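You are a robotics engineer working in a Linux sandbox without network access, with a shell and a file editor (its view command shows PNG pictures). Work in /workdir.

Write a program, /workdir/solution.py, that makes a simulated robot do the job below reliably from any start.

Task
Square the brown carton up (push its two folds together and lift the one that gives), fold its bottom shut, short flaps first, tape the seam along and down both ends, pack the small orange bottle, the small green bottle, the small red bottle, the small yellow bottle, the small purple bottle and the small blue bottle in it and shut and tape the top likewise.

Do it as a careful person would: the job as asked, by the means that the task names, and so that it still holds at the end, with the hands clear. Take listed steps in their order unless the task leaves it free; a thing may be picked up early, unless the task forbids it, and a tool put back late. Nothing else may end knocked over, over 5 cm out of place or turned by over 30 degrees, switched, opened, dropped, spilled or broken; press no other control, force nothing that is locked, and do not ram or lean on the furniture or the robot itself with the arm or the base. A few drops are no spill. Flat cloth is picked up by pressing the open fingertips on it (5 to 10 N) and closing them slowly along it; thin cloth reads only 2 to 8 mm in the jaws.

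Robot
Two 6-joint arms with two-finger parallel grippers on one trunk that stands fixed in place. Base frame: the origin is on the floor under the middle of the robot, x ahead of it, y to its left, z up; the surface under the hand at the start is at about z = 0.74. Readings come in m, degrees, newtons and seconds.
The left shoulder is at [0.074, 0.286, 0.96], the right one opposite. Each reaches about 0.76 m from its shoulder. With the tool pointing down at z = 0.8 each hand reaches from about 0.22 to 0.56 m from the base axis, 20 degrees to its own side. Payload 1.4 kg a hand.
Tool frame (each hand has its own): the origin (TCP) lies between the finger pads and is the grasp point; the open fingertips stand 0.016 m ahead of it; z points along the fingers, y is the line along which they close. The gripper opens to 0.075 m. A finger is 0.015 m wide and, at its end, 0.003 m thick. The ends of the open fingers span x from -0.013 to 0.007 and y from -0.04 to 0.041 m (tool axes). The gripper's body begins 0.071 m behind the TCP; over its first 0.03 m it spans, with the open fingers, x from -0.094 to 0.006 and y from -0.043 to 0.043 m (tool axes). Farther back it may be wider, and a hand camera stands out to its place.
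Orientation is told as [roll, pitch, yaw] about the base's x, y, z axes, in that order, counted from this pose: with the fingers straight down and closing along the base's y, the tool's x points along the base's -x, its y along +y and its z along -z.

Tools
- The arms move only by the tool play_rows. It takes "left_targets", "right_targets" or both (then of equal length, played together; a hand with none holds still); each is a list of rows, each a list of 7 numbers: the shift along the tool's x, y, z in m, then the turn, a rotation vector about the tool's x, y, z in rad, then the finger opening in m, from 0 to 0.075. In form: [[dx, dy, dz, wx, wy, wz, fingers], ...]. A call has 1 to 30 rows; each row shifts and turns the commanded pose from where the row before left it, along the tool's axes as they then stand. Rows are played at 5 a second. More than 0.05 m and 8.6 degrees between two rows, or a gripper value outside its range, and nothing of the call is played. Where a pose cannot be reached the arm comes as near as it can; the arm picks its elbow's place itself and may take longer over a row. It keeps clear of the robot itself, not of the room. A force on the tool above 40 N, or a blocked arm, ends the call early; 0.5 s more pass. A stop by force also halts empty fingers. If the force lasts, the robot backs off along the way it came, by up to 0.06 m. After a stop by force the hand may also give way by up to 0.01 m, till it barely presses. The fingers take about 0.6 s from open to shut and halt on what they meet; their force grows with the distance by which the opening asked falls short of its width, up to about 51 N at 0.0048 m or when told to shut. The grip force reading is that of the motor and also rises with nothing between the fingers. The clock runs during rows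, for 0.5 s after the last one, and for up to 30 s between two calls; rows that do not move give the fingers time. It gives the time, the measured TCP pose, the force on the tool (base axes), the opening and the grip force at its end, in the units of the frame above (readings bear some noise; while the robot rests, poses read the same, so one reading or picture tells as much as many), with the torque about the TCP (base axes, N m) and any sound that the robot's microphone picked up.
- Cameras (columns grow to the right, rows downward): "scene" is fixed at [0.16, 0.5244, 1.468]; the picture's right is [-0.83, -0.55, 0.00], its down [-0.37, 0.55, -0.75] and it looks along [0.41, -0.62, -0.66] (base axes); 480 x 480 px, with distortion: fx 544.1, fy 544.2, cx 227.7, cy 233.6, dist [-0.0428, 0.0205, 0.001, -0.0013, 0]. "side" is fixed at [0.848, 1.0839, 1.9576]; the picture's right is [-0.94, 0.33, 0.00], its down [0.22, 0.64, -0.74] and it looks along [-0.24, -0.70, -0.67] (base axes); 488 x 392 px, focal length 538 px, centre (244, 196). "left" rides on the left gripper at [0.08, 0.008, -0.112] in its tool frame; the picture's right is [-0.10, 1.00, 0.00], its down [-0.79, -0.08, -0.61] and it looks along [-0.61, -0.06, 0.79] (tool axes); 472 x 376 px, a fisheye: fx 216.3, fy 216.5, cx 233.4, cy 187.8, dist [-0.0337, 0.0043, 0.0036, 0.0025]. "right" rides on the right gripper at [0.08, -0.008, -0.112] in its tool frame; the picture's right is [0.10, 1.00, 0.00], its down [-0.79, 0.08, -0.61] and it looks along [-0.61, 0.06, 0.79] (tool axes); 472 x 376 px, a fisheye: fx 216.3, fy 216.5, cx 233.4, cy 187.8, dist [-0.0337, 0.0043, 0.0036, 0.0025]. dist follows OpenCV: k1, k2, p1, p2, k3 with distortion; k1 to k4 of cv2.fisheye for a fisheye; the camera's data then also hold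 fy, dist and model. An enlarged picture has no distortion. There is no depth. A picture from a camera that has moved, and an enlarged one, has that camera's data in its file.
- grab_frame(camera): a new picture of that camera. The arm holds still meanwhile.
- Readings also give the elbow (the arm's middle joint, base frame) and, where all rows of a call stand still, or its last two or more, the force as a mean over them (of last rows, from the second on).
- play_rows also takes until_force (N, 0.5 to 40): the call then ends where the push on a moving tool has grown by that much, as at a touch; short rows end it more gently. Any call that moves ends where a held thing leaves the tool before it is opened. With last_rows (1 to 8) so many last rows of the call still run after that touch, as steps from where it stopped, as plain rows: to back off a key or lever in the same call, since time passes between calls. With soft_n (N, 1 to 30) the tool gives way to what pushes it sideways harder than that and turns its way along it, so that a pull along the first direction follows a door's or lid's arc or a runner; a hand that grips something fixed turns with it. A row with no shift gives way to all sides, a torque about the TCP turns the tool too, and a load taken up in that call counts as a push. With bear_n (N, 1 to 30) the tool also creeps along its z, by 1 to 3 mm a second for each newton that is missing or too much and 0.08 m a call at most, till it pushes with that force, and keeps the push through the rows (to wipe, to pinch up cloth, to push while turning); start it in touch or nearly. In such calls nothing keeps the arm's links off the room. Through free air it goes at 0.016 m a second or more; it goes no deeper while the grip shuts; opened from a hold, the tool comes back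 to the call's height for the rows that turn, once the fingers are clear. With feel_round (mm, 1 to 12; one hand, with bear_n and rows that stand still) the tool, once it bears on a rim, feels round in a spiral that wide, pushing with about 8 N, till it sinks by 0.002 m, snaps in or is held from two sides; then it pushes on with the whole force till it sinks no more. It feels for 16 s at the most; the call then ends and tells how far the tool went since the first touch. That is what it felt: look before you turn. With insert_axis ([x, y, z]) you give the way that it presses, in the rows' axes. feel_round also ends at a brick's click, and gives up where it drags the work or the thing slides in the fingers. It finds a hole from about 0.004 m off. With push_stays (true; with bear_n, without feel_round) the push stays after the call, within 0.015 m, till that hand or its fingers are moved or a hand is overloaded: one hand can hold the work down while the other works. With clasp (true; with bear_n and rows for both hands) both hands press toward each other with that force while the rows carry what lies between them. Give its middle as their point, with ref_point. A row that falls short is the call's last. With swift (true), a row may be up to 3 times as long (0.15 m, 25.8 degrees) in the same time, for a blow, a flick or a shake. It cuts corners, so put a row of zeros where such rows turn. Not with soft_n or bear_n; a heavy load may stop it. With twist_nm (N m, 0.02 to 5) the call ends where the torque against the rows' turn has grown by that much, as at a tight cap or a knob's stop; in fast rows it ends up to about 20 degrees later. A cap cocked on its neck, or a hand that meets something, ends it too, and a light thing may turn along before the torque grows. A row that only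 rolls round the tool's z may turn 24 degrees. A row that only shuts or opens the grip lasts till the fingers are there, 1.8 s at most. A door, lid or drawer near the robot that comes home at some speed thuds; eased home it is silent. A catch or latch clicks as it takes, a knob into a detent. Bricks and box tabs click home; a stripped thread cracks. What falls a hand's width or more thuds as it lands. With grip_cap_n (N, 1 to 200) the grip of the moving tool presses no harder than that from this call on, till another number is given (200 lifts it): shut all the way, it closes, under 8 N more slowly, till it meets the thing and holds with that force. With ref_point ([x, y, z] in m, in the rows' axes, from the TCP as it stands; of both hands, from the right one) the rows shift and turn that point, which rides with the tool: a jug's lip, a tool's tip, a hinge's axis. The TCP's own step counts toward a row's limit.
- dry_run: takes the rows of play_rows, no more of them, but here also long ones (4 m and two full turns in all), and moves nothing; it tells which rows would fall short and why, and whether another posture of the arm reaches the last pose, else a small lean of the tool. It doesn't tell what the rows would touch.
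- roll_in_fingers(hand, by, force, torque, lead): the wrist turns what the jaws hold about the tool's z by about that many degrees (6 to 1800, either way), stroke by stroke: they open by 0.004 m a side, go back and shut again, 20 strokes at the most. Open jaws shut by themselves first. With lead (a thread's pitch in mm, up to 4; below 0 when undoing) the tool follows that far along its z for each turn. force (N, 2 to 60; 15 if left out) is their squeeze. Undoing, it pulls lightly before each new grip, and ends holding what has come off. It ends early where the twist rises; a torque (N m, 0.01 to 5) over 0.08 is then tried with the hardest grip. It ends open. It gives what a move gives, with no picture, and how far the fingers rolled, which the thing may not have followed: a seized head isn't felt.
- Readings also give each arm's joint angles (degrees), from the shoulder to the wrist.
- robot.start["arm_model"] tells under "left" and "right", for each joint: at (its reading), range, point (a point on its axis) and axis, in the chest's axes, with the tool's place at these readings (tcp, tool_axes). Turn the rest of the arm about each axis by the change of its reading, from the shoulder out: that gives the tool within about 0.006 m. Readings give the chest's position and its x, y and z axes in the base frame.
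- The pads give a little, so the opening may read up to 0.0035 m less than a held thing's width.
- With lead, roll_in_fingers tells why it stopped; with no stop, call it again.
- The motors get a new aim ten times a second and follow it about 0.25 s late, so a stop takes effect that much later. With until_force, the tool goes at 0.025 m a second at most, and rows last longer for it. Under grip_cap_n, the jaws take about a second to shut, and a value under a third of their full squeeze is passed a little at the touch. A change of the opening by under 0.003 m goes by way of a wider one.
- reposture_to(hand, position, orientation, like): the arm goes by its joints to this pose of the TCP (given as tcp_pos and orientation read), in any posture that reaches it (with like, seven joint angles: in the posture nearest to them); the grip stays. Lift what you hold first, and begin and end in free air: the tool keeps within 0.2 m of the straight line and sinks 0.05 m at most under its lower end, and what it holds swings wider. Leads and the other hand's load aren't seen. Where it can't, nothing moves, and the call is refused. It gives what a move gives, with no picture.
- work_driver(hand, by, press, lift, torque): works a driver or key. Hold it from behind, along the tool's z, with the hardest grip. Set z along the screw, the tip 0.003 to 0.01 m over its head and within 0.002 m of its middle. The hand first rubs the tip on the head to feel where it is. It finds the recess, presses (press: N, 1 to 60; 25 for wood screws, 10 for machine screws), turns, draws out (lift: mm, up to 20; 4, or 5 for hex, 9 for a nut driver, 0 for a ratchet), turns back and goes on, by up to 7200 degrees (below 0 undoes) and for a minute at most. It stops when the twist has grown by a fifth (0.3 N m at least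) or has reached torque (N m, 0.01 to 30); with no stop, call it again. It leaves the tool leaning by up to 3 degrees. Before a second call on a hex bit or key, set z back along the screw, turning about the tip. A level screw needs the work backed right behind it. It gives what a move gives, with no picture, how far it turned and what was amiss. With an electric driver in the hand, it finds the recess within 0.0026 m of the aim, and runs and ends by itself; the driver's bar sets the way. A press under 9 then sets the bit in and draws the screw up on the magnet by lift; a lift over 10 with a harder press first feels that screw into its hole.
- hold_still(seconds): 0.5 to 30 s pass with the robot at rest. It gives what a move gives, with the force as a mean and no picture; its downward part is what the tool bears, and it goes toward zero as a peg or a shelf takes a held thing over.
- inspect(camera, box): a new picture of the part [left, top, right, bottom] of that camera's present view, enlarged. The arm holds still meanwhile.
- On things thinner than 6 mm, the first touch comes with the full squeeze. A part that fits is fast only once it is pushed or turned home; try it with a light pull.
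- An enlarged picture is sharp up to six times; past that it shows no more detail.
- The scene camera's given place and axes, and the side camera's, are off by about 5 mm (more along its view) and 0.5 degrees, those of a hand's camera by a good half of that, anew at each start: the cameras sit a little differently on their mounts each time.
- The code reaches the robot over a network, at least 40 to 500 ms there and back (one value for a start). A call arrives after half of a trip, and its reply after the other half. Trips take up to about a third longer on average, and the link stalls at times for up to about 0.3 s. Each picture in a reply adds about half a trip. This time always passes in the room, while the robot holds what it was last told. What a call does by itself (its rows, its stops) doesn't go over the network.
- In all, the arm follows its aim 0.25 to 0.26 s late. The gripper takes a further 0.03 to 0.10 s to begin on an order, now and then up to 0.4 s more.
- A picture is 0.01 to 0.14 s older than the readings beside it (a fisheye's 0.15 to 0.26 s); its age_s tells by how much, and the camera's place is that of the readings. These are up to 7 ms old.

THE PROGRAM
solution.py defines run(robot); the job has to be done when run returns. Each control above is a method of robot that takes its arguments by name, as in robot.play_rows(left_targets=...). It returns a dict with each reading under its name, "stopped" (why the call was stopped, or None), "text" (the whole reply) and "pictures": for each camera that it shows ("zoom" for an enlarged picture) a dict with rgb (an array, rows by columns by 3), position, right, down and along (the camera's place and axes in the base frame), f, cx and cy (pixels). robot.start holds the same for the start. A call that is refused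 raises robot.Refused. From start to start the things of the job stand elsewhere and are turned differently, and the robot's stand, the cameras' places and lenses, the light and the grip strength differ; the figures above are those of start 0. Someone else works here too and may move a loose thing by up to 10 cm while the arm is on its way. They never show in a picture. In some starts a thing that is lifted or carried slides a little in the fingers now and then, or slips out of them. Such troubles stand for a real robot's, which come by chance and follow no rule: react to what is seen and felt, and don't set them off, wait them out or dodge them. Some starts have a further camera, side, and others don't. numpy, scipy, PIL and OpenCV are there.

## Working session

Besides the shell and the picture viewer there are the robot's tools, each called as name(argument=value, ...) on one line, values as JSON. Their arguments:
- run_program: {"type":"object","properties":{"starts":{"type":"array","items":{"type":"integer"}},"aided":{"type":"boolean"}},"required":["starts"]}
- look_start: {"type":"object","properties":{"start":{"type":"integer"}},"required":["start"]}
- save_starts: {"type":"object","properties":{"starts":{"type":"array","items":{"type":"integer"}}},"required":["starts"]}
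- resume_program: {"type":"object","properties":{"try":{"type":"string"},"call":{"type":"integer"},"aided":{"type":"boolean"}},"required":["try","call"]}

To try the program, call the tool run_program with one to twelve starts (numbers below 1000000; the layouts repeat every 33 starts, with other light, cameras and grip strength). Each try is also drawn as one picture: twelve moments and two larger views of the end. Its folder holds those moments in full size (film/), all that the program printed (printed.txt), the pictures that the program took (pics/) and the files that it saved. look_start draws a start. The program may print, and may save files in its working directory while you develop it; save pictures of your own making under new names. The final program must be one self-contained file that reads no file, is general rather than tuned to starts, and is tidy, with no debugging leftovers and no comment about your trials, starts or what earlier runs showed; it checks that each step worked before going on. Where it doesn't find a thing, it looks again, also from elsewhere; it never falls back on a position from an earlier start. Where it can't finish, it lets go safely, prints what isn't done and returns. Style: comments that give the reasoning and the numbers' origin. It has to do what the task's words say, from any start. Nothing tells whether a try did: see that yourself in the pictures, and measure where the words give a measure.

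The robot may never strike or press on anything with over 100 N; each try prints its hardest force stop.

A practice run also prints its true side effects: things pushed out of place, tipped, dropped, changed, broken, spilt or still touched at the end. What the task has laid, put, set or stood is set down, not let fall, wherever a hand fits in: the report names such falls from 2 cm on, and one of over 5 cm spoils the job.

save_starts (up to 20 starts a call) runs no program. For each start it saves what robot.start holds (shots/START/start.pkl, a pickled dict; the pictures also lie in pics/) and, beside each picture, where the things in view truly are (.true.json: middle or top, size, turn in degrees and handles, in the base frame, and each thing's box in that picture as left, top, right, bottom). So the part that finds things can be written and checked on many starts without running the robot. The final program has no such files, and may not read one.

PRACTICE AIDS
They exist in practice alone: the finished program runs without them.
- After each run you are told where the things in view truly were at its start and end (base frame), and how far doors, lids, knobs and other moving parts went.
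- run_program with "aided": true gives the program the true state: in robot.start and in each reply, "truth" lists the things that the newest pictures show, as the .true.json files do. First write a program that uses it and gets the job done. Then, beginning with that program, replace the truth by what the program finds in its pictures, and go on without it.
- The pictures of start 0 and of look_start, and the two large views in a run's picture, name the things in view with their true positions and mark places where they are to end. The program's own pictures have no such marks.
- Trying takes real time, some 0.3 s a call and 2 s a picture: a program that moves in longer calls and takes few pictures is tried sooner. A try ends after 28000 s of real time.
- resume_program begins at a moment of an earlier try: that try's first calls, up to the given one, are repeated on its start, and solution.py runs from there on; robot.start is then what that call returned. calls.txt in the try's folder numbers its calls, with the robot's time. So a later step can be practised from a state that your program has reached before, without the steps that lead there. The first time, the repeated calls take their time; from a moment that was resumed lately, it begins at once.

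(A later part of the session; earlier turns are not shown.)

```bash
cd /workdir; cat src/base.py
```

```text
import numpy as np
import cv2
from scipy.optimize import linear_sum_assignment
from scipy.spatial.transform import Rotation

TABLE = 0.74
HANDS = ("left", "right")
SIDE = {"left": 1.0, "right": -1.0}
OPEN = 0.075
X, Y, Z = np.eye(3)
DOWN = np.diag([-1.0, 1.0, -1.0])


def vec(*a):
    return np.array(a, float)


def unit(v):
    v = np.asarray(v, float)
    return v / np.linalg.norm(v)


def rot(axis, deg):
    return Rotation.from_rotvec(unit(axis) * np.radians(deg)).as_matrix()


def pose(p, R=None):
    T = np.eye(4)
    T[:3, 3] = p
    if R is not None:
        T[:3, :3] = R
    return T


def inv(T):
    return pose(-T[:3, :3].T @ T[:3, 3], T[:3, :3].T)


def apply(T, P):
    return np.asarray(P, float) @ T[:3, :3].T + T[:3, 3]


def shifted(T, d):
    return pose(T[:3, 3] + d, T[:3, :3])


def turned(T, point, axis, deg):
    R = rot(axis, deg)
    return pose(point + R @ (T[:3, 3] - point), R @ T[:3, :3])


def axes(z, x=None, y=None):
    z = unit(z)
    if y is None:
        y = unit(np.cross(z, x))
        return np.column_stack([np.cross(y, z), y, z])
    x = unit(np.cross(y, z))
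    return np.column_stack([x, np.cross(z, x), z])


def rotvec(R):
    return Rotation.from_matrix(R).as_rotvec()


def blend(A, B, s):
    w = rotvec(A[:3, :3].T @ B[:3, :3])
    return pose((1 - s) * A[:3, 3] + s * B[:3, 3], A[:3, :3] @ Rotation.from_rotvec(s * w).as_matrix())


def gap(A, B):
    return np.linalg.norm(A[:3, 3] - B[:3, 3]), np.degrees(np.linalg.norm(rotvec(A[:3, :3].T @ B[:3, :3])))


def wrap(deg):
    return (deg + 180.0) % 360.0 - 180.0


def level(v):
    return v * vec(1, 1, 0)


def yaw_of(T):
    return atan2d(T[1, 0], T[0, 0])


def cosd(a):
    return np.cos(np.radians(a))


def sind(a):
    return np.sin(np.radians(a))


def atan2d(a, b):
    return np.degrees(np.arctan2(a, b))


# Arm lengths, from the joint points in robot.start["arm_model"].
UPPER, FORE, WRIST, FORE_BEND = 0.264, 0.2523, 0.074, 13.76
WRIST_TO_TCP = vec(0.044, 0.0, 0.1665)
LIMITS = np.array([[-148, 173], [-88, 118], [16, 175], [-88, 88], [2, 178], [-118, 118]], float)
TIP = vec(0.0, 0.0, 0.016)


def ik(hand, T):
    s = SIDE[hand]
    R = T[:3, :3]
    w = T[:3, 3] - R @ WRIST_TO_TCP - vec(0.06, 0.3 * s, 0.96)
    az = atan2d(w[1], w[0])
    out, nrm = vec(cosd(az), sind(az), 0), vec(-sind(az), cosd(az), 0)
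    z = R[:, 2]
    elev = atan2d(z[2], z @ out)
    if elev > 90:
        elev -= 360
    side = np.degrees(np.arcsin(np.clip(z @ nrm, -1, 1)))
    r, h = w @ out - 0.02 - WRIST * cosd(elev), w[2] - WRIST * sind(elev)
    c = (r * r + h * h - UPPER ** 2 - FORE ** 2) / (2 * UPPER * FORE)
    bend = np.degrees(np.arccos(np.clip(c, -1, 1)))
    up = atan2d(h, r) + atan2d(FORE * sind(bend), UPPER + FORE * cosd(bend))
    j2, j3 = 90 - up, bend + FORE_BEND
    x0 = sind(elev) * out - cosd(elev) * Z
    roll = atan2d(np.cross(x0, R[:, 0]) @ z, x0 @ R[:, 0])
    return vec(-s * az, j2, j3 - 300 * max(c - 1, 0), 90 - j2 - j3 - elev, 90 + s * side, -s * roll)


def fk(hand, q, points=False):
    s = SIDE[hand]
    az = -s * q[0]
    out, nrm = vec(cosd(az), sind(az), 0), vec(-sind(az), cosd(az), 0)
    def way(e):
        return cosd(e) * out + sind(e) * Z
    elev = 90 - q[1] - q[2] - q[3]
    sh = vec(0.06, 0.3 * s, 0.96) + 0.02 * out
    el = sh + UPPER * way(90 - q[1])
    wr = el + FORE * way(90 + FORE_BEND - q[1] - q[2])
    w = wr + WRIST * way(elev)
    side = s * (q[4] - 90)
    z = cosd(side) * way(elev) + sind(side) * nrm
    x0 = way(elev - 90)
    x = cosd(q[5]) * x0 - s * sind(q[5]) * np.cross(z, x0)
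    R = np.column_stack([x, np.cross(z, x), z])
    T = pose(w + R @ WRIST_TO_TCP, R)
    return (T, np.array([sh, el, wr, w])) if points else T


def margin(hand, T):
    """How many degrees the joints are from their limits. A wrist near the shoulder's axis counts as a limit too."""
    q, aside = ik(hand, T), np.hypot(*(apply(T, -WRIST_TO_TCP)[:2] - (0.06, 0.3 * SIDE[hand])))
    bend = q[2] - LIMITS[2, 0]
    return min((q - LIMITS[:, 0]).min(), (LIMITS[:, 1] - q).min(), 400 * (aside - 0.12), max(bend, 0) ** 2 / 45)


def body(hand, T, opening=0.0, held=()):
    """Balls (centres, radii) that cover the hand and the arm."""
    balls = [(-0.044, 0, z, 0.031) for z in (-0.11, -0.14, -0.17)] + [(0.08, 0.008 * SIDE[hand], -0.112, 0.016)]
    balls += [(x, 0, -0.122, 0.008) for x in (0.02, 0.05)]
    for s in (-1, 1):
        for x, z, r in ((0.0, 0.012, 0.004), (-0.005, -0.01, 0.008), (-0.007, -0.04, 0.012), (-0.03, -0.035, 0.011), (-0.06, -0.058, 0.012)):
            balls.append((x, s * (opening / 2 + 0.5 * r), z, r))
        balls += [(x, s * (0.045 - opening / 4), -0.085, 0.016) for x in (-0.01, -0.044, -0.078)]
    balls = np.array([*balls, *held])
    shoulder, elbow, wrist, centre = fk(hand, ik(hand, T), True)[1]
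    across = unit(np.cross(shoulder - vec(0.06, 0.3 * SIDE[hand], 0.96), Z))
    knee = elbow + 0.06 * rot(across, 90 - FORE_BEND) @ unit(wrist - elbow)
    motor = centre + 0.066 * np.cross(across, unit(centre - wrist))
    arm = np.vstack([np.linspace(wrist, motor, 3)[1:], np.linspace(wrist, knee, 6), np.linspace(elbow, shoulder, 5)[:3]])
    return np.vstack([apply(T, balls[:, :3]), arm]), np.r_[balls[:, 3], 0.036, 0.036, np.linspace(0.036, 0.07, 6), np.full(3, 0.06)]


def tool(back, left, yaw):
    """The tool's axes when it is turned by yaw and its wrist then leans back (to the robot) and to the left."""
    return Rotation.from_rotvec(np.radians([-left, -back, 0])).as_matrix() @ rot(Z, yaw) @ DOWN


def bearing(hand, p):
    return atan2d(p[1] - 0.3 * SIDE[hand], p[0] - 0.06)


def reaching(hand, p, lean, turn=0.0):
    """The tool's axes when it leans from p toward its own shoulder, which gives it the longest reach."""
    return rot(Z, bearing(hand, p) + turn) @ tool(lean, 0, 0)


# The table, the plate that the arms stand on, the mast between them, and the side on which the table stands against a wall.
FIXED = [(pose(vec(0.7, 0, TABLE - 0.1)), vec(0.5, 1, 0.1)), (pose(vec(0, 0, 0.88)), vec(0.145, 0.45, 0.03)),
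         (pose(vec(0, 0, 1.3)), vec(0.06, 0.06, 0.5)), (pose(vec(0.5, -0.7, 1)), vec(1, 0.2, 1))]


def room(balls, solids):
    """The least distance between balls and boxes (pose, half sizes)."""
    least = 1.0
    for T, half in solids:
        d = np.abs(apply(inv(T), balls[0])) - half
        least = min(least, (np.linalg.norm(np.maximum(d, 0), axis=1) + np.minimum(d.max(1), 0) - balls[1]).min())
    return least


def apart(a, b):
    return (np.linalg.norm(a[0][:, None] - b[0], axis=2) - a[1][:, None] - b[1]).min()


def at(p, R, ref=TIP):
    """The tool pose that has the tool's point ref at p."""
    return pose(np.asarray(p, float) - R @ ref, R)


def project(cam, P):
    d = np.asarray(P, float) - cam["position"]
    x, y, z = d @ cam["right"], d @ cam["down"], d @ cam["along"]
    if cam.get("model") == "fisheye":
        r = np.maximum(np.hypot(x, y), 1e-9)
        t, k = np.arctan2(r, z), cam["dist"]
        s = t * (1 + k[0] * t ** 2 + k[1] * t ** 4 + k[2] * t ** 6 + k[3] * t ** 8) / r
        a, b = x * s, y * s
    else:
        z = np.maximum(z, 1e-3)
        a, b = x / z, y / z
        if cam.get("model") == "radial":
            k1, k2, p1, p2, k3 = cam["dist"]
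            r2 = a * a + b * b
            s = 1 + k1 * r2 + k2 * r2 ** 2 + k3 * r2 ** 3
            a, b = a * s + 2 * p1 * a * b + p2 * (r2 + 2 * a * a), b * s + p1 * (r2 + 2 * b * b) + 2 * p2 * a * b
    return np.stack([cam["f"] * a + cam["cx"], cam.get("fy", cam["f"]) * b + cam["cy"]], -1)


# Joint stiffness (N m / rad) and the lag that friction causes (degrees), from command against reading.
STIFF = vec(80, 80, 80, 10, 10, 10)
LAG = vec(0.37, 1.05, 0.95, 1.15, 0.9, 0.7)
CREEP = vec(6, 10, 8, 3, 4, 2.5)
STRIDE = vec(4.5, 4, 5, 7, 7, 7.5)
NONE = np.zeros(3)


def jacobian(hand, q, ref=TIP):
    T, (shoulder, elbow, wrist, centre) = fk(hand, q, True)
    s, p = SIDE[hand], apply(T, ref)
    across = vec(sind(s * q[0]), cosd(q[0]), 0)
    turns = np.array([-s * Z, across, across, across, s * np.cross(unit(centre - wrist), across), -s * T[:3, 2]])
    return np.cross(turns, p - np.array([vec(0.06, 0.3 * s, 0), shoulder, elbow, wrist, centre, centre])).T


class Trouble(Exception):
    """A step did not work."""


class Arms:
    def __init__(self, robot):
        self.robot = robot
        self.last = robot.start if "left_tcp_pos" in robot.start else robot.hold_still(seconds=0.5)
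        self.cmd, self.goal, self.push, self.lead, self.trim = {}, {}, {}, {}, {}
        self.grip = {h: OPEN if self.width(h) > 0.07 else 0.0 for h in HANDS}
        self.things, self.heard = list, ""
        self.sag = {h: np.zeros(6) for h in HANDS}
        self.off = {h: np.zeros(6) for h in HANDS}
        self.load = {h: (0.0, NONE) for h in HANDS}
        self.point = {h: TIP for h in HANDS}
        self.held = {h: np.zeros((0, 4)) for h in HANDS}
        self.rebase(*HANDS)

    def rebase(self, *hands):
        for h in hands:
            self.cmd[h], self.goal[h] = self.reading(h), self.read(h)
            self.push[h], self.trim[h], self.lead[h] = NONE, NONE, np.zeros(6)

    def reading(self, hand):
        return pose(self.last[hand + "_tcp_pos"], Rotation.from_euler("xyz", self.last[hand + "_orientation"], degrees=True).as_matrix() @ DOWN)

    def read(self, hand):
        return fk(hand, ik(hand, self.reading(hand)) + self.off[hand])

    def correct(self, hand, off):
        """Takes a new estimate of how far the joints truly are from their readings; the arm stays where it is."""
        self.goal[hand] = fk(hand, ik(hand, self.goal[hand]) + off - self.off[hand])
        self.off[hand] = off

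    def tip(self, hand):
        return apply(self.read(hand), self.point[hand])

    def miss(self, hand):
        return apply(self.goal[hand], self.point[hand]) - self.tip(hand)

    def width(self, hand):
        return self.last[hand + "_grip_width"]

    def force(self, hand):
        return np.array(self.last.get(hand + "_mean force", self.last[hand + "_ft_force"]))

    def command(self, hand, T, push):
        q = ik(hand, T)
        step = q - ik(hand, self.goal[hand])
        if np.abs(step).max() > 1e-6:
            self.lead[hand] = np.clip(step / 0.2 * CREEP, -LAG, LAG)
        self.goal[hand], self.push[hand] = T, push
        weight, middle = self.load[hand]
        torque = jacobian(hand, q, self.point[hand]).T @ push + jacobian(hand, q, middle)[2] * weight
        aim, ahead = ik(hand, shifted(T, self.trim[hand])) - self.off[hand], self.lead[hand] + self.sag[hand] + np.degrees(torque / STIFF)
        # A tool that stays 20 degrees behind its command is taken for blocked.
        twist = gap(fk(hand, aim), fk(hand, aim + ahead))[1]
        self.twist = max(getattr(self, "twist", 0), twist)  # DBG
        return fk(hand, np.clip(aim + ahead * 17 / max(twist, 17), *LIMITS.T))

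    def parted(self, aims, least):
        """The aims, moved apart to this gap, and the gap that they have."""
        for _ in range(4):
            (a, ra), (b, rb) = (body(h, aims.get(h, self.cmd[h]), self.grip[h]) for h in HANDS)
            lack = least + ra[:, None] + rb - np.linalg.norm(a[:, None] - b, axis=2)
            i, j = np.unravel_index(lack.argmax(), lack.shape)
            if lack[i, j] < 0.001:
                break
            self.parting = max(getattr(self, "parting", 0), lack[i, j])  # DBG
            aims = {h: shifted(T, SIDE[h] * unit(a[i] - b[j]) * lack[i, j] / len(aims)) for h, T in aims.items()}
        return aims, least - lack[i, j]

    def rows(self, steps, least):
        """The rows for as many steps as fit into one call, the commands at their end, the steps left, and the arms' least gap."""
        rows, cmd, nearest = {h + "_targets": [] for h in steps[0][0]}, dict(self.cmd), 1.0
        for i, (aims, openings) in enumerate(steps):
            aims, between = self.parted(aims, least)
            parts, nearest = 1 + int(max((gap(cmd[h], aims[h]) / vec(0.049, 8.5)).max() for h in aims)), min(nearest, between)
            if parts + max(map(len, rows.values())) > 30:
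                return rows, cmd, steps[i:], nearest
            for h in aims:
                for T in [blend(cmd[h], aims[h], (k + 1) / parts) for k in range(parts)]:
                    D, cmd[h] = inv(cmd[h]) @ T, T
                    rows[h + "_targets"].append([float(a) for a in (*D[:3, 3], *rotvec(D[:3, :3]), openings[h])])
        return rows, cmd, [], nearest

    def eased(self, hand, path):
        """Draws a long last row out, so that the arm does not swing past its end and stick there."""
        before, (T, opening, push) = path[-2][0] if len(path) > 1 else self.goal[hand], path[-1]
        step = np.abs(ik(hand, T) - ik(hand, before)).max()
        shares = (0.5, 0.78, 0.92, 1) if step > 2.5 else (0.55, 0.85, 1) if step > 0.8 else (1,)
        return path[:-1] + [(blend(before, T, s), opening, push) for s in shares]

    def play(self, paths, again=False):
        """paths: {hand: [(pose, opening, push), ...]}, one entry a row."""
        paths, steps, least = {h: self.eased(h, p) for h, p in paths.items()}, [], 0.004
        for h, p in paths.items():  # DBG
            T = min((r[0] for r in p), key=lambda T: margin(h, T))  # DBG
            if margin(h, T) < -1: print("   limit", h, ik(h, T).round())  # DBG
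        for i in range(max(map(len, paths.values()))):
            row = {h: path[min(i, len(path) - 1)] for h, path in paths.items()}
            self.grip.update({h: opening for h, (_, opening, _) in row.items()})
            steps.append(({h: self.command(h, T, push) for h, (T, _, push) in row.items()}, dict(self.grip)))
        if self.twist > 17: print('   twist', self.robot.n + 1, round(self.twist)); self.twist = 0  # DBG
        while steps:
            rows, cmd, later, nearest = self.rows(steps, least)
            # The robot keeps the commanded poses apart, though a hand that presses never gets to its own.
            if nearest < 0.035 and least < 0.05 and "other arm" in self.robot.dry_run(**rows)["text"]:
                least = max(least, nearest) + 0.007
                continue
            if getattr(self, 'parting', 0): print('   parted', self.robot.n + 1, round(self.parting * 1000), round(least * 1000)); self.parting = 0  # DBG
            self.last, self.cmd, steps = self.robot.play_rows(**rows), cmd, later
            self.heard += " ".join(line for line in self.last["text"].split("\n") if "heard" in line)
            stop = self.last["stopped"]
            if stop or "out of reach" in self.last["text"]: print("!!", self.robot.n, (stop or "")[:120], [l[:6] + l[50:] for l in self.last["text"].split("\n") if "reach" in l])  # DBG
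            if stop:
                # A stop takes the push off both hands. One that presses lags so far that it may be taken for blocked.
                if "blocked" in stop and not again and any(self.push[h].any() for h in paths):
                    self.cmd = {h: self.reading(h) for h in HANDS}
                    return self.play({h: [(self.goal[h], self.grip[h], s * self.push[h]) for s in (0.4, 0.7, 1)] for h in HANDS}, True)
                self.rebase(*HANDS)
                raise Trouble(stop.split("): ")[-1].split(";")[0])
            if "out of reach" in self.last["text"]:
                pushes = dict(self.push)
                self.rebase(*paths)
                self.cmd.update({h: self.command(h, self.goal[h], pushes[h]) for h in paths})
                raise Trouble("a pose was out of reach")

    def path(self, hand, goals=None, grip=None, push=NONE, speed=0.15, spin=40.0):
        T, poses, F = self.goal[hand], [], pose(self.point[hand])
        for G in [T] if goals is None else [goals] if isinstance(goals, np.ndarray) else goals:
            d, a = gap(T, G)
            n = 1 + int(max(d / (0.2 * speed), a / (0.2 * spin), 0 if poses else np.linalg.norm(push - self.push[hand]) / 3))
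            poses += [blend(T @ F, G @ F, (i + 1) / n) @ inv(F) for i in range(n)]
            T = G
        pushes = np.linspace(self.push[hand], push, len(poses) + 1)[1:]
        return [(T, self.grip[hand] if grip is None else grip, f) for T, f in zip(poses, pushes)]

    def freedom(self, hand, opening):
        """A function that tells how far a pose is from the things, from the other arm and from the joints' limits."""
        other = HANDS[hand == "left"]
        # A hand that presses is commanded well beyond its true place, and the robot guards the commanded place too.
        arm = [np.concatenate(both) for both in zip(*(body(other, T[other], self.grip[other], self.held[other]) for T in (self.goal, self.cmd)))]
        things = self.things()

        def free(T):
            balls = body(hand, T, opening, self.held[hand])
            return vec(room(balls, things), room(balls, FIXED), apart(balls, arm) - 0.01, margin(hand, T) / 250)

        return free

    def travel(self, hand, G, grip=None):
        """Goes to G through free air, by a short detour that keeps clear of the things and the other arm."""
        S, self.trim[hand] = self.goal[hand], NONE
        self.grip[hand] = min(self.grip[hand], OPEN if grip is None else grip)
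        free = self.freedom(hand, self.grip[hand])
        ends, chance = [(T, free(T) - 0.003) for T in (S, G)], np.random.default_rng(0)
        first, last = ik(hand, S), ik(hand, G)

        def way(via):
            stops = [first, *via, last]
            return [fk(hand, q) for a, b in zip(stops, stops[1:]) for q in np.linspace(a, b, int(1.99 + np.abs((a - b) / STRIDE).max()))[1:]] or [G]

        def cost(via, bound):
            length, lack = np.linalg.norm(np.diff([first, *via, last], axis=0) / STRIDE, axis=1).sum(), 0.0
            for T in sorted(way(via), key=lambda T: chance.random()):
                # Close to the two ends no more room is asked for than they have themselves.
                lack = max(lack, (np.min([f + 0.25 * gap(T, E)[0] for E, f in ends], axis=0).clip(max=0.025) - free(T)).max())
                if length + 5000 * lack > bound:
                    break
            return length + 5000 * lack, lack, via

        def exits(T):
            ways = [ik(hand, shifted(T, d)) for d in (NONE, -0.06 * T[:3, 2], 0.06 * Z, 0.13 * Z, 0.1 * Z - 0.06 * T[:3, 2])]
            return [(q, q - vec(outward, 0, 0, 0, 0, 0)) for outward in (0, 25, 50) for q in ways]

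        best = (1e9,)
        for via in [p + q[::-1] for p in exits(S) for q in exits(G)]:
            best = min(best, cost(np.array(via), best[0]), key=lambda c: c[0])
        for n in range(600):
            if best[1] < n * 1e-5:
                break
            best = min(best, cost(best[2] + chance.normal(size=6) * STRIDE * chance.choice((0.5, 1.5, 4)) * chance.choice(2, (4, 1)), best[0]), key=lambda c: c[0])
        if best[1] > 0.004: print("   tight travel", hand, round(best[1] * 1000), [(f * 1000).round() for _, f in ends])  # DBG
        rows = [(T, self.grip[hand], NONE) for T in way(best[2])]
        self.play({hand: rows if grip is None else self.eased(hand, rows) + [(G, grip, NONE)]})
        self.learn(hand)

    def move(self, hand, goals=None, **how):
        return self.play({hand: self.path(hand, goals, **how)})

    def both(self, left, right, pushes=(NONE, NONE), grips=(None, None), **how):
        return self.play({h: self.path(h, G, g, f, **how) for h, G, g, f in zip(HANDS, (left, right), grips, pushes)})

    def follow(self, paths, *steered, normal=NONE):
        """Plays the paths, then adds to the steered hands' aim what they have stayed short of it, except along normal."""
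        self.play(paths)
        for h in steered:
            trim = self.trim[h] + 0.7 * self.miss(h)
            self.trim[h] = np.clip(trim - (trim @ normal) * normal, -0.025, 0.025)

    def fingers(self, hand, opening):
        self.play({hand: [(self.goal[hand], opening, self.push[hand])]})
        return self.width(hand)

    def ease_off(self, *hands):
        """Takes the push off where the hand is: a fingertip that is lifted while it still sticks drags the carton along."""
        for h in hands:
            self.goal[h], self.trim[h] = shifted(self.goal[h], -self.miss(h)), NONE
        self.play({h: self.path(h) for h in hands})

    def carry(self, hand, balls=np.zeros((0, 4)), point=TIP, weight=0.0, middle=NONE):
        """Notes what the hand holds (nothing, if nothing is given), in the tool's axes."""
        self.held[hand], self.point[hand], self.load[hand] = balls, point, (weight, middle)

    def learn(self, hand):
        """After a move through free air: what the joints have stayed off their goal is their sag in this posture."""
        e = ik(hand, self.goal[hand]) - ik(hand, self.read(hand))
        self.sag[hand] = np.clip(self.sag[hand] + 0.7 * e, -3, 3)
        return e

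    def settle(self, hand, within=0.002):
        for _ in range(3):
            e = self.learn(hand)
            if np.linalg.norm(self.miss(hand)) < within:
                return
            self.lead[hand] = np.where(np.abs(e) > 0.15 * vec(1, 1, 1, 2, 2, 4), np.sign(e) * LAG, 0.5 * self.lead[hand])
            self.fingers(hand, self.grip[hand])
```

```bash
cd /workdir; cat src/see.py
```

```text
# The carton: half the inner length and width, the walls' height, the flaps' depth and the card's thickness.
LONG, WIDE, HIGH, FLAP, CARD = 0.08, 0.055, 0.125, 0.055, 0.0035
# The moments (N m) at which a flap's crease yields, from the push that folds it. Let go, a flap springs back by nearly half.
SHORT_CREASE, LONG_CREASE = 0.19, 0.27
# The upper flaps of the standing carton, by their place in Sight.angles, and the way that each one's wall faces.
NEAR, FAR, RIGHT, LEFT = 1, 2, 3, 4
OUT = {NEAR: X, FAR: -X, RIGHT: Y, LEFT: -Y}


def panels(square=90.0, upper=(0, 0, 0, 0), lower=(0, 0, 0, 0)):
    """The carton's 12 panels as (pose, half sizes), seen from the middle of its upper rim.

    x runs along the seam. square is the angle between the walls; the flaps go in the order +x, -x, +y, -y.
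    """
    across, out = vec(cosd(square), sind(square), 0), []
    for k, (middle, along) in enumerate(((LONG * X, across), (-LONG * X, -across), (WIDE * across, -X), (-WIDE * across, X))):
        half, drop = (WIDE, CARD) if k < 2 else (LONG, 0.0)
        wall = pose(middle - HIGH / 2 * Z, axes(Z, x=along))
        out.append((wall @ pose(-CARD / 2 * Y), vec(half, CARD / 2, HIGH / 2 - drop)))
        for s, fold in ((1, upper[k]), (-1, lower[k])):
            hinge = wall @ pose(s * (HIGH / 2 - drop) * Z, rot(X, -s * fold))
            out.append((hinge @ pose(vec(0, -CARD / 2, s * FLAP / 2)), vec(half - CARD, CARD / 2, FLAP / 2)))
    return out


def placed(T, solids):
    return [(T @ S, half) for S, half in solids]


def ramp(a, low, high):
    return np.clip((a - low) / (high - low), 0, 1)


def sample(image, q):
    q = (q - 0.5).astype(np.float32)
    return cv2.remap(image, q[..., 0], q[..., 1], cv2.INTER_LINEAR)


def grid(xs, ys, zs):
    return np.stack(np.meshgrid(xs, ys, zs, indexing="ij"), -1).reshape(-1, 3)


def ring(radius, z=0.0, n=12):
    return np.array([(radius * cosd(a), radius * sind(a), z) for a in np.arange(n) * 360 / n])


def tinted(cam, hue, spread, least):
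    """How surely each pixel has this hue, with at least so much colour."""
    return ramp(np.abs(wrap(cam["hue"] - hue)), spread + 8, spread) * ramp(cam["colour"], 0.6 * least, 1.4 * least)


def sorted_out(cam):
    """Adds to a picture what its pixels show. Colours are log ratios to the grey table, which undoes cast and exposure."""
    r, g, b = np.log(cv2.GaussianBlur(cam["rgb"].astype(np.float32), (0, 0), 0.7) + 3).transpose(2, 0, 1)
    values = np.dstack([r - g, g - b, g])
    table = sample(values, project(cam, grid(np.arange(0.3, 0.62, 0.01), np.arange(-0.45, 0.45, 0.01), TABLE))[None])[0]
    grey = [v[(np.hypot(v[:, 0], v[:, 1] - 0.08) < 0.18) & (v[:, 2] > np.log(70))] for v in (table, values[::5, ::5].reshape(-1, 3))]
    red, yellow, light = (values - np.median(grey[len(grey[0]) < 100], axis=0)).transpose(2, 0, 1)
    cam = dict(cam, light=light, hue=atan2d(yellow, red), colour=np.hypot(red, yellow))
    dark = cv2.morphologyEx(np.uint8((light < -0.7) & (red + yellow < 0.2)), cv2.MORPH_OPEN, np.ones((5, 5)))
    return dict(cam, card=tinted(cam, 55, 12, 0.2) * ramp(light, -1.8, -1.5), tape=tinted(cam, 55, 12, 0.55), blue=tinted(cam, -140, 25, 0.3),
                clear=np.float32(1 - cv2.dilate(dark, np.ones((5, 5)), borderValue=1)))


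def on_level(cam, pixel, z):
    """The point at height z that a pixel shows, or None if it is far off the table."""
    P = grid(np.arange(0, 1, 0.03), np.arange(-0.9, 0.9, 0.03), z)
    p = P[np.linalg.norm(project(cam, P) - pixel, axis=1).argmin()]
    for _ in range(3):
        q = project(cam, [p, p + 0.001 * X, p + 0.001 * Y])
        p = p + np.r_[0.001 * np.linalg.lstsq((q[1:] - q[0]).T, pixel - q[0], rcond=None)[0], 0].clip(-0.03, 0.03)
    return p if np.linalg.norm(project(cam, p) - pixel) < 1 else None


def match(cam, marks, low, high):
    """The level pose, with (x, y, yaw) between low and high, in which the marks (image, points, weight) score best."""
    chance = np.random.default_rng(0)
    tried = chance.uniform(low, high, (12000, 3))
    for spread in (0.015, 0.01, 0.007, 0.004, 0.002, 0.001, 0.0):
        x, y, c, s = tried[:, :1], tried[:, 1:2], cosd(tried[:, 2:]), sind(tried[:, 2:])
        shares = [sample(cam[image], project(cam, np.stack([x + c * P[:, 0] - s * P[:, 1], y + s * P[:, 0] + c * P[:, 1], 0 * x + P[:, 2]], -1))).mean(1)
                  for image, P, _ in marks]
        score = np.array([weight for *_, weight in marks]) @ shares
        tried = np.repeat(tried[np.argsort(-score)[:150]], 12, axis=0)
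        tried += chance.normal(size=tried.shape) * vec(1, 1, 800) * spread * (np.arange(len(tried)) % 12 > 0)[:, None]
    return pose(vec(*tried[0, :2], 0), rot(Z, tried[0, 2])), score.max()


def table_edge(cam):
    """The x of the table's near edge: the farthest line across the picture at which the plain grey ends."""
    xs, ys = np.arange(0.16, 0.47, 0.002), np.arange(-0.45, 0.55, 0.005)
    q = project(cam, grid(xs, ys, TABLE)).reshape(len(xs), len(ys), 2)
    light, colour, clear = (cv2.blur(sample(cam[k], q), (5, 1)) for k in ("light", "colour", "clear"))
    grey = (colour[8:] < 0.1) & (np.abs(light[8:]) < 0.4) & (np.minimum(clear[8:], clear[:-8]) > 0.9) & (colour[:-8] < 0.25)
    step = ramp(np.abs(light[6:-2] - light[2:-6]) + np.abs(colour[6:-2] - colour[2:-6]), 0.04, 0.1)
    score = (step * grey).sum(1) / (grey.sum(1) + 15)
    return xs[4:-4][score > 0.75 * score.max()][-1] - 0.003


# The bottles: their height and radius, their black caps' height and radius, and the hues of what they hold.
TALL, ROUND, CAP_TALL, CAP_ROUND = 0.107, 0.021, 0.015, 0.016
HUES = {"orange": 55, "green": 125, "red": 5, "yellow": 89, "purple": -75, "blue": -120}


def bottles_in(cam):
    """The upright bottles in a picture, as (cap's middle, how much nearer its size makes it seem, share of each hue)."""
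    dark = cv2.morphologyEx(np.uint8((cam["light"] < -1.0) & (cam["colour"] < 0.35)), cv2.MORPH_OPEN, np.ones((3, 3)))
    count, _, sizes, middles = cv2.connectedComponentsWithStats(cv2.morphologyEx(dark, cv2.MORPH_CLOSE, np.ones((3, 3))))
    shades, found = [tinted(cam, hue, 14, 0.3) + 0.5 * tinted(cam, hue, 28, 0.3) for hue in HUES.values()], []
    for area, middle in zip(sizes[1:, 4], middles[1:] + 0.5):
        p = on_level(cam, middle, TABLE + TALL - CAP_TALL / 2) if area > 30 else None
        if p is None:
            continue
        outline = project(cam, p + np.vstack([ring(CAP_ROUND, s * CAP_TALL / 2, 24) for s in (-1, 1)]))
        size = np.sqrt(area / cv2.contourArea(cv2.convexHull(np.float32(outline))))
        below = project(cam, p + grid((-0.01, 0, 0.01), (-0.01, 0, 0.01), np.linspace(-0.07, -0.025, 6)))[None]
        shares = np.array([sample(shade, below).mean() for shade in shades])
        inside, around = (np.median(sample(cam["light"], (middle + k * (outline - middle))[None])) for k in (0.5, 1.5))
        if 0.78 < size < 1.18 and shares.max() > 0.25 and around > inside + 0.45:
            found.append((p, size, shares))
    return found


# The tape gun as it lies on its side, seen from its middle: x runs from the handle to the roller, z up.
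GUN_HEIGHT, ROLL, ROLLER = 0.029, vec(0.037, 0.009, 0), vec(0.142, -0.051, 0)


def gun_in(cam):
    """The gun's pose in a picture, by its blue hub in the brown roll and its blue handle; None if it does not show."""
    along = np.linspace(-0.151, -0.028, 8)
    marks = [("blue", ROLL + np.vstack([ring(0.033, 0.025), ring(0.015, 0.025, 6)]), 0.2),
             ("tape", ROLL + np.vstack([ring(0.043, 0.025), ring(0.051, 0.025), ring(0.051, 0.01)]), 0.45),
             ("blue", grid(along, (-0.026, -0.01), (-0.012, 0.012)), 0.45), ("blue", grid(along, (-0.04, 0.004), 0), -0.3)]
    marks = [(image, P + (TABLE + GUN_HEIGHT) * Z, weight) for image, P, weight in marks]
    G, score = match(cam, [(image, P - ROLL, weight) for image, P, weight in marks], (0.22, 0.05, -60), (0.8, 0.6, 120))
    return G @ pose((TABLE + GUN_HEIGHT) * Z - ROLL) if score > 0.6 else None


def first_hit(eye, P, solids):
    """For the rays from eye through P: how far they go, and which solid they meet."""
    rays = (P - eye) / np.linalg.norm(P - eye, axis=1, keepdims=True)
    depth = np.full((len(solids), len(P)), 9.0)
    for d, (T, half) in zip(depth, solids):
        ends = (np.array([-half, half])[:, None] - apply(inv(T), eye)) / (rays @ T[:3, :3] + 1e-12)
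        near, far = ends.min(0).max(1), ends.max(0).min(1)
        d[(near < far) & (near > 0)] = near[(near < far) & (near > 0)]
    return depth.min(0), depth.argmin(0)


# Points along the edges of a panel's two faces, in shares of its half sizes, and the edges' directions.
EDGES = np.array([(s, face, end, 1, 0, 0) for s in np.linspace(-0.9, 0.9, 10) for face in (-1, 1) for end in (-1, 1)] +
                 [(end, face, s, 0, 0, 1) for s in np.linspace(-0.85, 0.85, 7) for face in (-1, 1) for end in (-1, 1)])


def edge_points(solids):
    return np.vstack([apply(T, EDGES[:, :3] * half) for T, half in solids])


def edge_offsets(cam, solids, reach):
    """Looks for the solids' edges in a picture: which points show, their normals, how far off they lie, how surely."""
    P, eye = edge_points(solids), cam["position"]
    far = np.linalg.norm(P - eye, axis=1)
    aside = np.cross(P - eye, np.vstack([EDGES[:, 3:] @ T[:3, :3].T for T, _ in solids]))
    aside *= (1.5 * far / cam["f"] / (np.linalg.norm(aside, axis=1) + 1e-9))[:, None]
    (da, a), (db, b) = first_hit(eye, P - aside, solids), first_hit(eye, P + aside, solids)
    facing = np.array([T[:3, 1] for T, _ in solids])
    outline = (db > 8) * 1.0 - (da > 8)
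    inner = (np.maximum(da, db) < 8) & (a != b) & ((np.abs(da - db) > 0.03) | (np.abs((facing[a] * facing[b]).sum(1)) < 0.8))
    shown = np.flatnonzero(((outline != 0) | inner & (reach < 3)) & (first_hit(eye, P, solids)[0] > far - 0.001))
    q, outline = project(cam, P[shown]), outline[shown, None]
    normal = project(cam, (P + aside)[shown]) - q
    normal /= np.linalg.norm(normal, axis=1, keepdims=True) + 1e-9
    steps = np.arange(-2.5 * reach, 2.5 * reach + 0.1, 0.5)

    def across(image, shift):
        return sample(cam[image], q[:, None] + (steps[:, None] + shift) * normal[:, None])

    edge = np.where(outline, ramp(outline * (across("card", -1.2) - across("card", 1.2)), 0.2, 0.8),
                    0.5 * ramp(np.abs(across("light", -1) - across("light", 1)), 0.08, 0.4))
    edge = edge ** 2 * across("clear", 0) * np.exp(-0.5 * (steps / reach) ** 2)
    total = edge.sum(1)
    seen = (outline[:, 0] != 0) & (across("clear", 0).min(1) > 0.5)
    return shown, normal, edge @ steps / (total + 1e-9), total / (total + 0.7), seen


# The outline of an open finger as its camera sees it, in the tool's axes: up the back edge, round the tip, down the outer side.
FINGER = np.array([(-39.5, 37.5, -34.6), (-23, 37.5, -8.6), (-8, 37.5, 13.1), (5, 37.5, 15.4), (5, 40.2, 16.6), (5, 44, -5.6),
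                   (5, 52.2, -27.6), (5, 62.5, -51.6)]) / 1000


def mount_error(cam, T):
    """How far a hand's camera is from its given place, in the axes of the tool T, by where it sees its own open fingers."""
    P, ahead = (np.array([a + (s + more) * (b - a) for line in (FINGER, FINGER[::-1] * (1, -1, 1)) for a, b in zip(line, line[1:])
                          for s in (0.2, 0.5, 0.8)]) for more in (0, 0.01))
    normal = (project(cam, apply(T, ahead)) - project(cam, apply(T, P)))[:, ::-1] * (1, -1)
    normal /= np.linalg.norm(normal, axis=1, keepdims=True)
    best = NONE
    for step, pixels in ((0.002, 2.5), (0.0007, 1.5), (0.00025, 1)):
        tried = best + step * grid(*np.outer((1, 1, 2), np.arange(-5, 6))) @ np.array([cam[k] for k in ("right", "down", "along")])
        q = project(cam, apply(T, P) - tried[:, None])
        best = tried[np.tanh(2 * (sample(cam["light"], q + pixels * normal) - sample(cam["light"], q - pixels * normal))).mean(1).argmax()]
    return best @ T[:3, :3]


CAMERAS = ("scene",) + HANDS


def nudged(T, e):
    """T, shifted by e[:3] (cm) and turned about its own origin by e[3:] (degrees)."""
    return pose(T[:3, 3] + e[:3] / 100, Rotation.from_rotvec(np.radians(e[3:6])).as_matrix() @ T[:3, :3])


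def bottle_solid(cap):
    return pose(vec(*cap[:2], TABLE + TALL / 2)), vec(ROUND, ROUND, TALL / 2)


def gun_solids(G):
    return placed(G, [(pose(vec(0.065, 0, 0)), vec(0.09, 0.063, GUN_HEIGHT)), (pose(vec(-0.09, -0.018, 0)), vec(0.064, 0.011, 0.016))])


# The rim of the flat carton's bottom end, seen from the middle of the wall that it lies on. Its layers gape by 2 degrees.
FLAT = pose(vec(WIDE, -HIGH / 2, 0.0055), rot(X, 90))


class Sight:
    """Keeps track of the things on the table, and of how far the three cameras are from where they are said to be."""

    def __init__(self, arms):
        self.arms, arms.things = arms, self.things
        self.edge, self.gun, self.gun_home, self.bottles, self.packed = None, None, None, {}, []
        self.rim, self.angles, self.maybe = None, np.zeros(9), []
        self.scene_off, self.mounts = np.zeros(6), {hand: [NONE] for hand in HANDS}
        self.doubt = np.diag(np.r_[np.full(6, 0.6), np.full(12, 1.5)] ** 2)

    def solids(self, change=np.zeros(15)):
        a = self.angles + change[6:]
        return placed(nudged(self.rim, change), panels(a[0], a[1:5], a[5:]))

    def things(self):
        """All that stands in an arm's way. The instruction card leans back from 0.4 m behind the table's edge."""
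        card = [] if self.edge is None else [(pose(vec(self.edge + 0.45, 0, TABLE + 0.11), rot(Y, 20)), vec(0.01, 0.22, 0.125))]
        return (card + [bottle_solid(p) for p in self.bottles.values()] + ([] if self.gun is None else gun_solids(self.gun)) +
                ([] if self.rim is None else self.solids()))

    def corrected(self, name, cam, change=np.zeros(6)):
        if name in HANDS:
            q = ik(name, self.arms.read(name))
            M = fk(name, q + change) @ inv(fk(name, q - self.arms.off[name]))
        else:
            M = nudged(pose(cam["position"]), self.scene_off + change) @ pose(-np.asarray(cam["position"]))
        return dict(cam, position=apply(M, cam["position"]), **{k: M[:3, :3] @ cam[k] for k in ("right", "down", "along")})

    def picture(self, name):
        """A new picture, in which what the arms hide is marked as not clear."""
        cam = sorted_out(self.arms.robot.grab_frame(camera=name)["pictures"][name])
        if name in HANDS:
            T, errors = self.arms.reading(name), self.mounts[name]
            if len(errors) < 7 and self.arms.width(name) > OPEN - 0.0006:
                errors += [mount_error(cam, T)] * 2
            cam["position"] = cam["position"] + T[:3, :3] @ np.median(errors, axis=0)
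        for hand in set(HANDS) - {name}:
            for p, r in zip(*body(hand, self.arms.read(hand))):
                depth = (p - cam["position"]) @ cam["along"]
                if r > 0.035 and depth > 0.08:
                    cv2.circle(cam["clear"], project(cam, p).clip(-9999, 9999).astype(int), int(0.036 * cam["f"] / np.linalg.norm(p - cam["position"])), 0, -1)
        return cam

    def view(self, name):
        return self.corrected(name, self.picture(name))

    def seat(self):
        low = min(T[2, 3] - np.abs(T[2, :3]) @ half for T, half in self.solids())
        self.rim = shifted(self.rim, (TABLE - low) * Z)

    def find(self, cam):
        """Moves the carton, in its present shape, to where it best covers the card in a picture."""
        P = edge_points(self.solids())[::7]
        middle = (P.min(0) + P.max(0)) / 2
        marks = [("card", middle * Z + size * (P - middle), weight) for size, weight in ((0.93, 1), (1.2, -0.5))]
        self.rim = match(cam, marks, (self.edge, -0.3, -90), (self.edge + 0.38, 0.4, 90))[0] @ shifted(self.rim, -level(middle))

    def fit(self, views, prior):
        """Fits the carton's edges and the cameras' errors to pictures: the share of its outline found, the changes, their weights."""
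        x = np.zeros(33)
        for reach in (14, 10, 7, 5, 3.5, 2.5, 1.8, 1.3):
            solids = self.solids(x[:15])
            P = edge_points(solids)
            moved = [edge_points(self.solids(x[:15] + 0.05 * k)) for k in np.eye(15)]
            H, g, counts = prior.copy(), -prior @ x, []
            for name, view in views.items():
                own = slice(15 + 6 * CAMERAS.index(name), 21 + 6 * CAMERAS.index(name))
                cam = self.corrected(name, view, x[own])
                i, normal, offset, weight, seen = edge_offsets(cam, solids, reach)
                q, J = project(cam, P[i]), np.zeros((33, len(i)))
                J[:15] = [((project(cam, M[i]) - q) * normal).sum(1) / 0.05 for M in moved]
                J[own] = [((project(self.corrected(name, view, x[own] + 0.05 * k), P[i]) - q) * normal).sum(1) / 0.05 for k in np.eye(6)]
                counts.append(((weight[seen] > 0.4).sum(), seen.sum() + 5))
                weight = weight / (1 + reach) ** 2
                H, g = H + J * weight @ J.T, g + J * weight @ offset
            x = x + np.linalg.solve(H, g)
        found, expected = np.transpose(counts)
        return (found.sum() / expected.sum() + max(found / expected)) / 2, x, H, self.rim, self.angles

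    def look(self, *names, shift=1.5, turn=6.0, angles=(4, 4, 4, 4, 4), lift=0.0):
        """Fits the carton to new pictures. The numbers say how far it may be from the last estimate (cm, degrees)."""
        if not lift:
            self.seat()
        if MOCK and self.rim is not None and (self.gun is not None or self.bottles or self.packed): self.arms.robot.n += len(names); return {}  # DBG
        views = {n: self.picture(n) for n in names}
        prior = np.diag(np.r_[shift, shift, lift, 5 * lift, 5 * lift, turn, angles, np.zeros(22)] ** 2 + 1e-6)
        # An arm's error changes with its posture and with the play in its joints.
        drift = np.r_[np.zeros(6), np.tile(vec(0.3, 0.3, 0.3, 0.8, 0.8, 0.8), 2)] * np.repeat([n in names for n in CAMERAS], 6)
        prior[15:, 15:] = self.doubt + np.diag(drift ** 2)
        prior, guesses, best = np.linalg.inv(prior), [(self.rim, self.angles)] + self.maybe, (-1,)
        # If little of its outline is where it should be, the carton is searched for all over the table.
        for name in (None, *names):
            for self.rim, self.angles in guesses if best[0] < 0.6 else ():
                if name:
                    self.find(self.corrected(name, views[name]))
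                other = self.fit(views, prior)
                if best[0] > 0: print("   refind", name, round(best[0], 2), round(other[0], 2))  # DBG
                best = other if other[0] > best[0] + (0.1 if name else 0.03) else best
        share, x, H, self.rim, self.angles = best
        if share < 0.3:
            report(self, views, share)  # DBG
            raise Trouble("the carton is not to be seen as it should be")
        self.rim, self.angles, self.maybe = nudged(self.rim, x), self.angles + x[6:15], []
        self.scene_off, self.doubt = self.scene_off + x[15:21], np.linalg.inv(H)[15:, 15:]
        for h, change in zip(HANDS, x[21:].reshape(2, 6)):
            self.arms.correct(h, self.arms.off[h] + change)
        report(self, views, share)  # DBG
        return {name: self.corrected(name, view) for name, view in views.items()}
```

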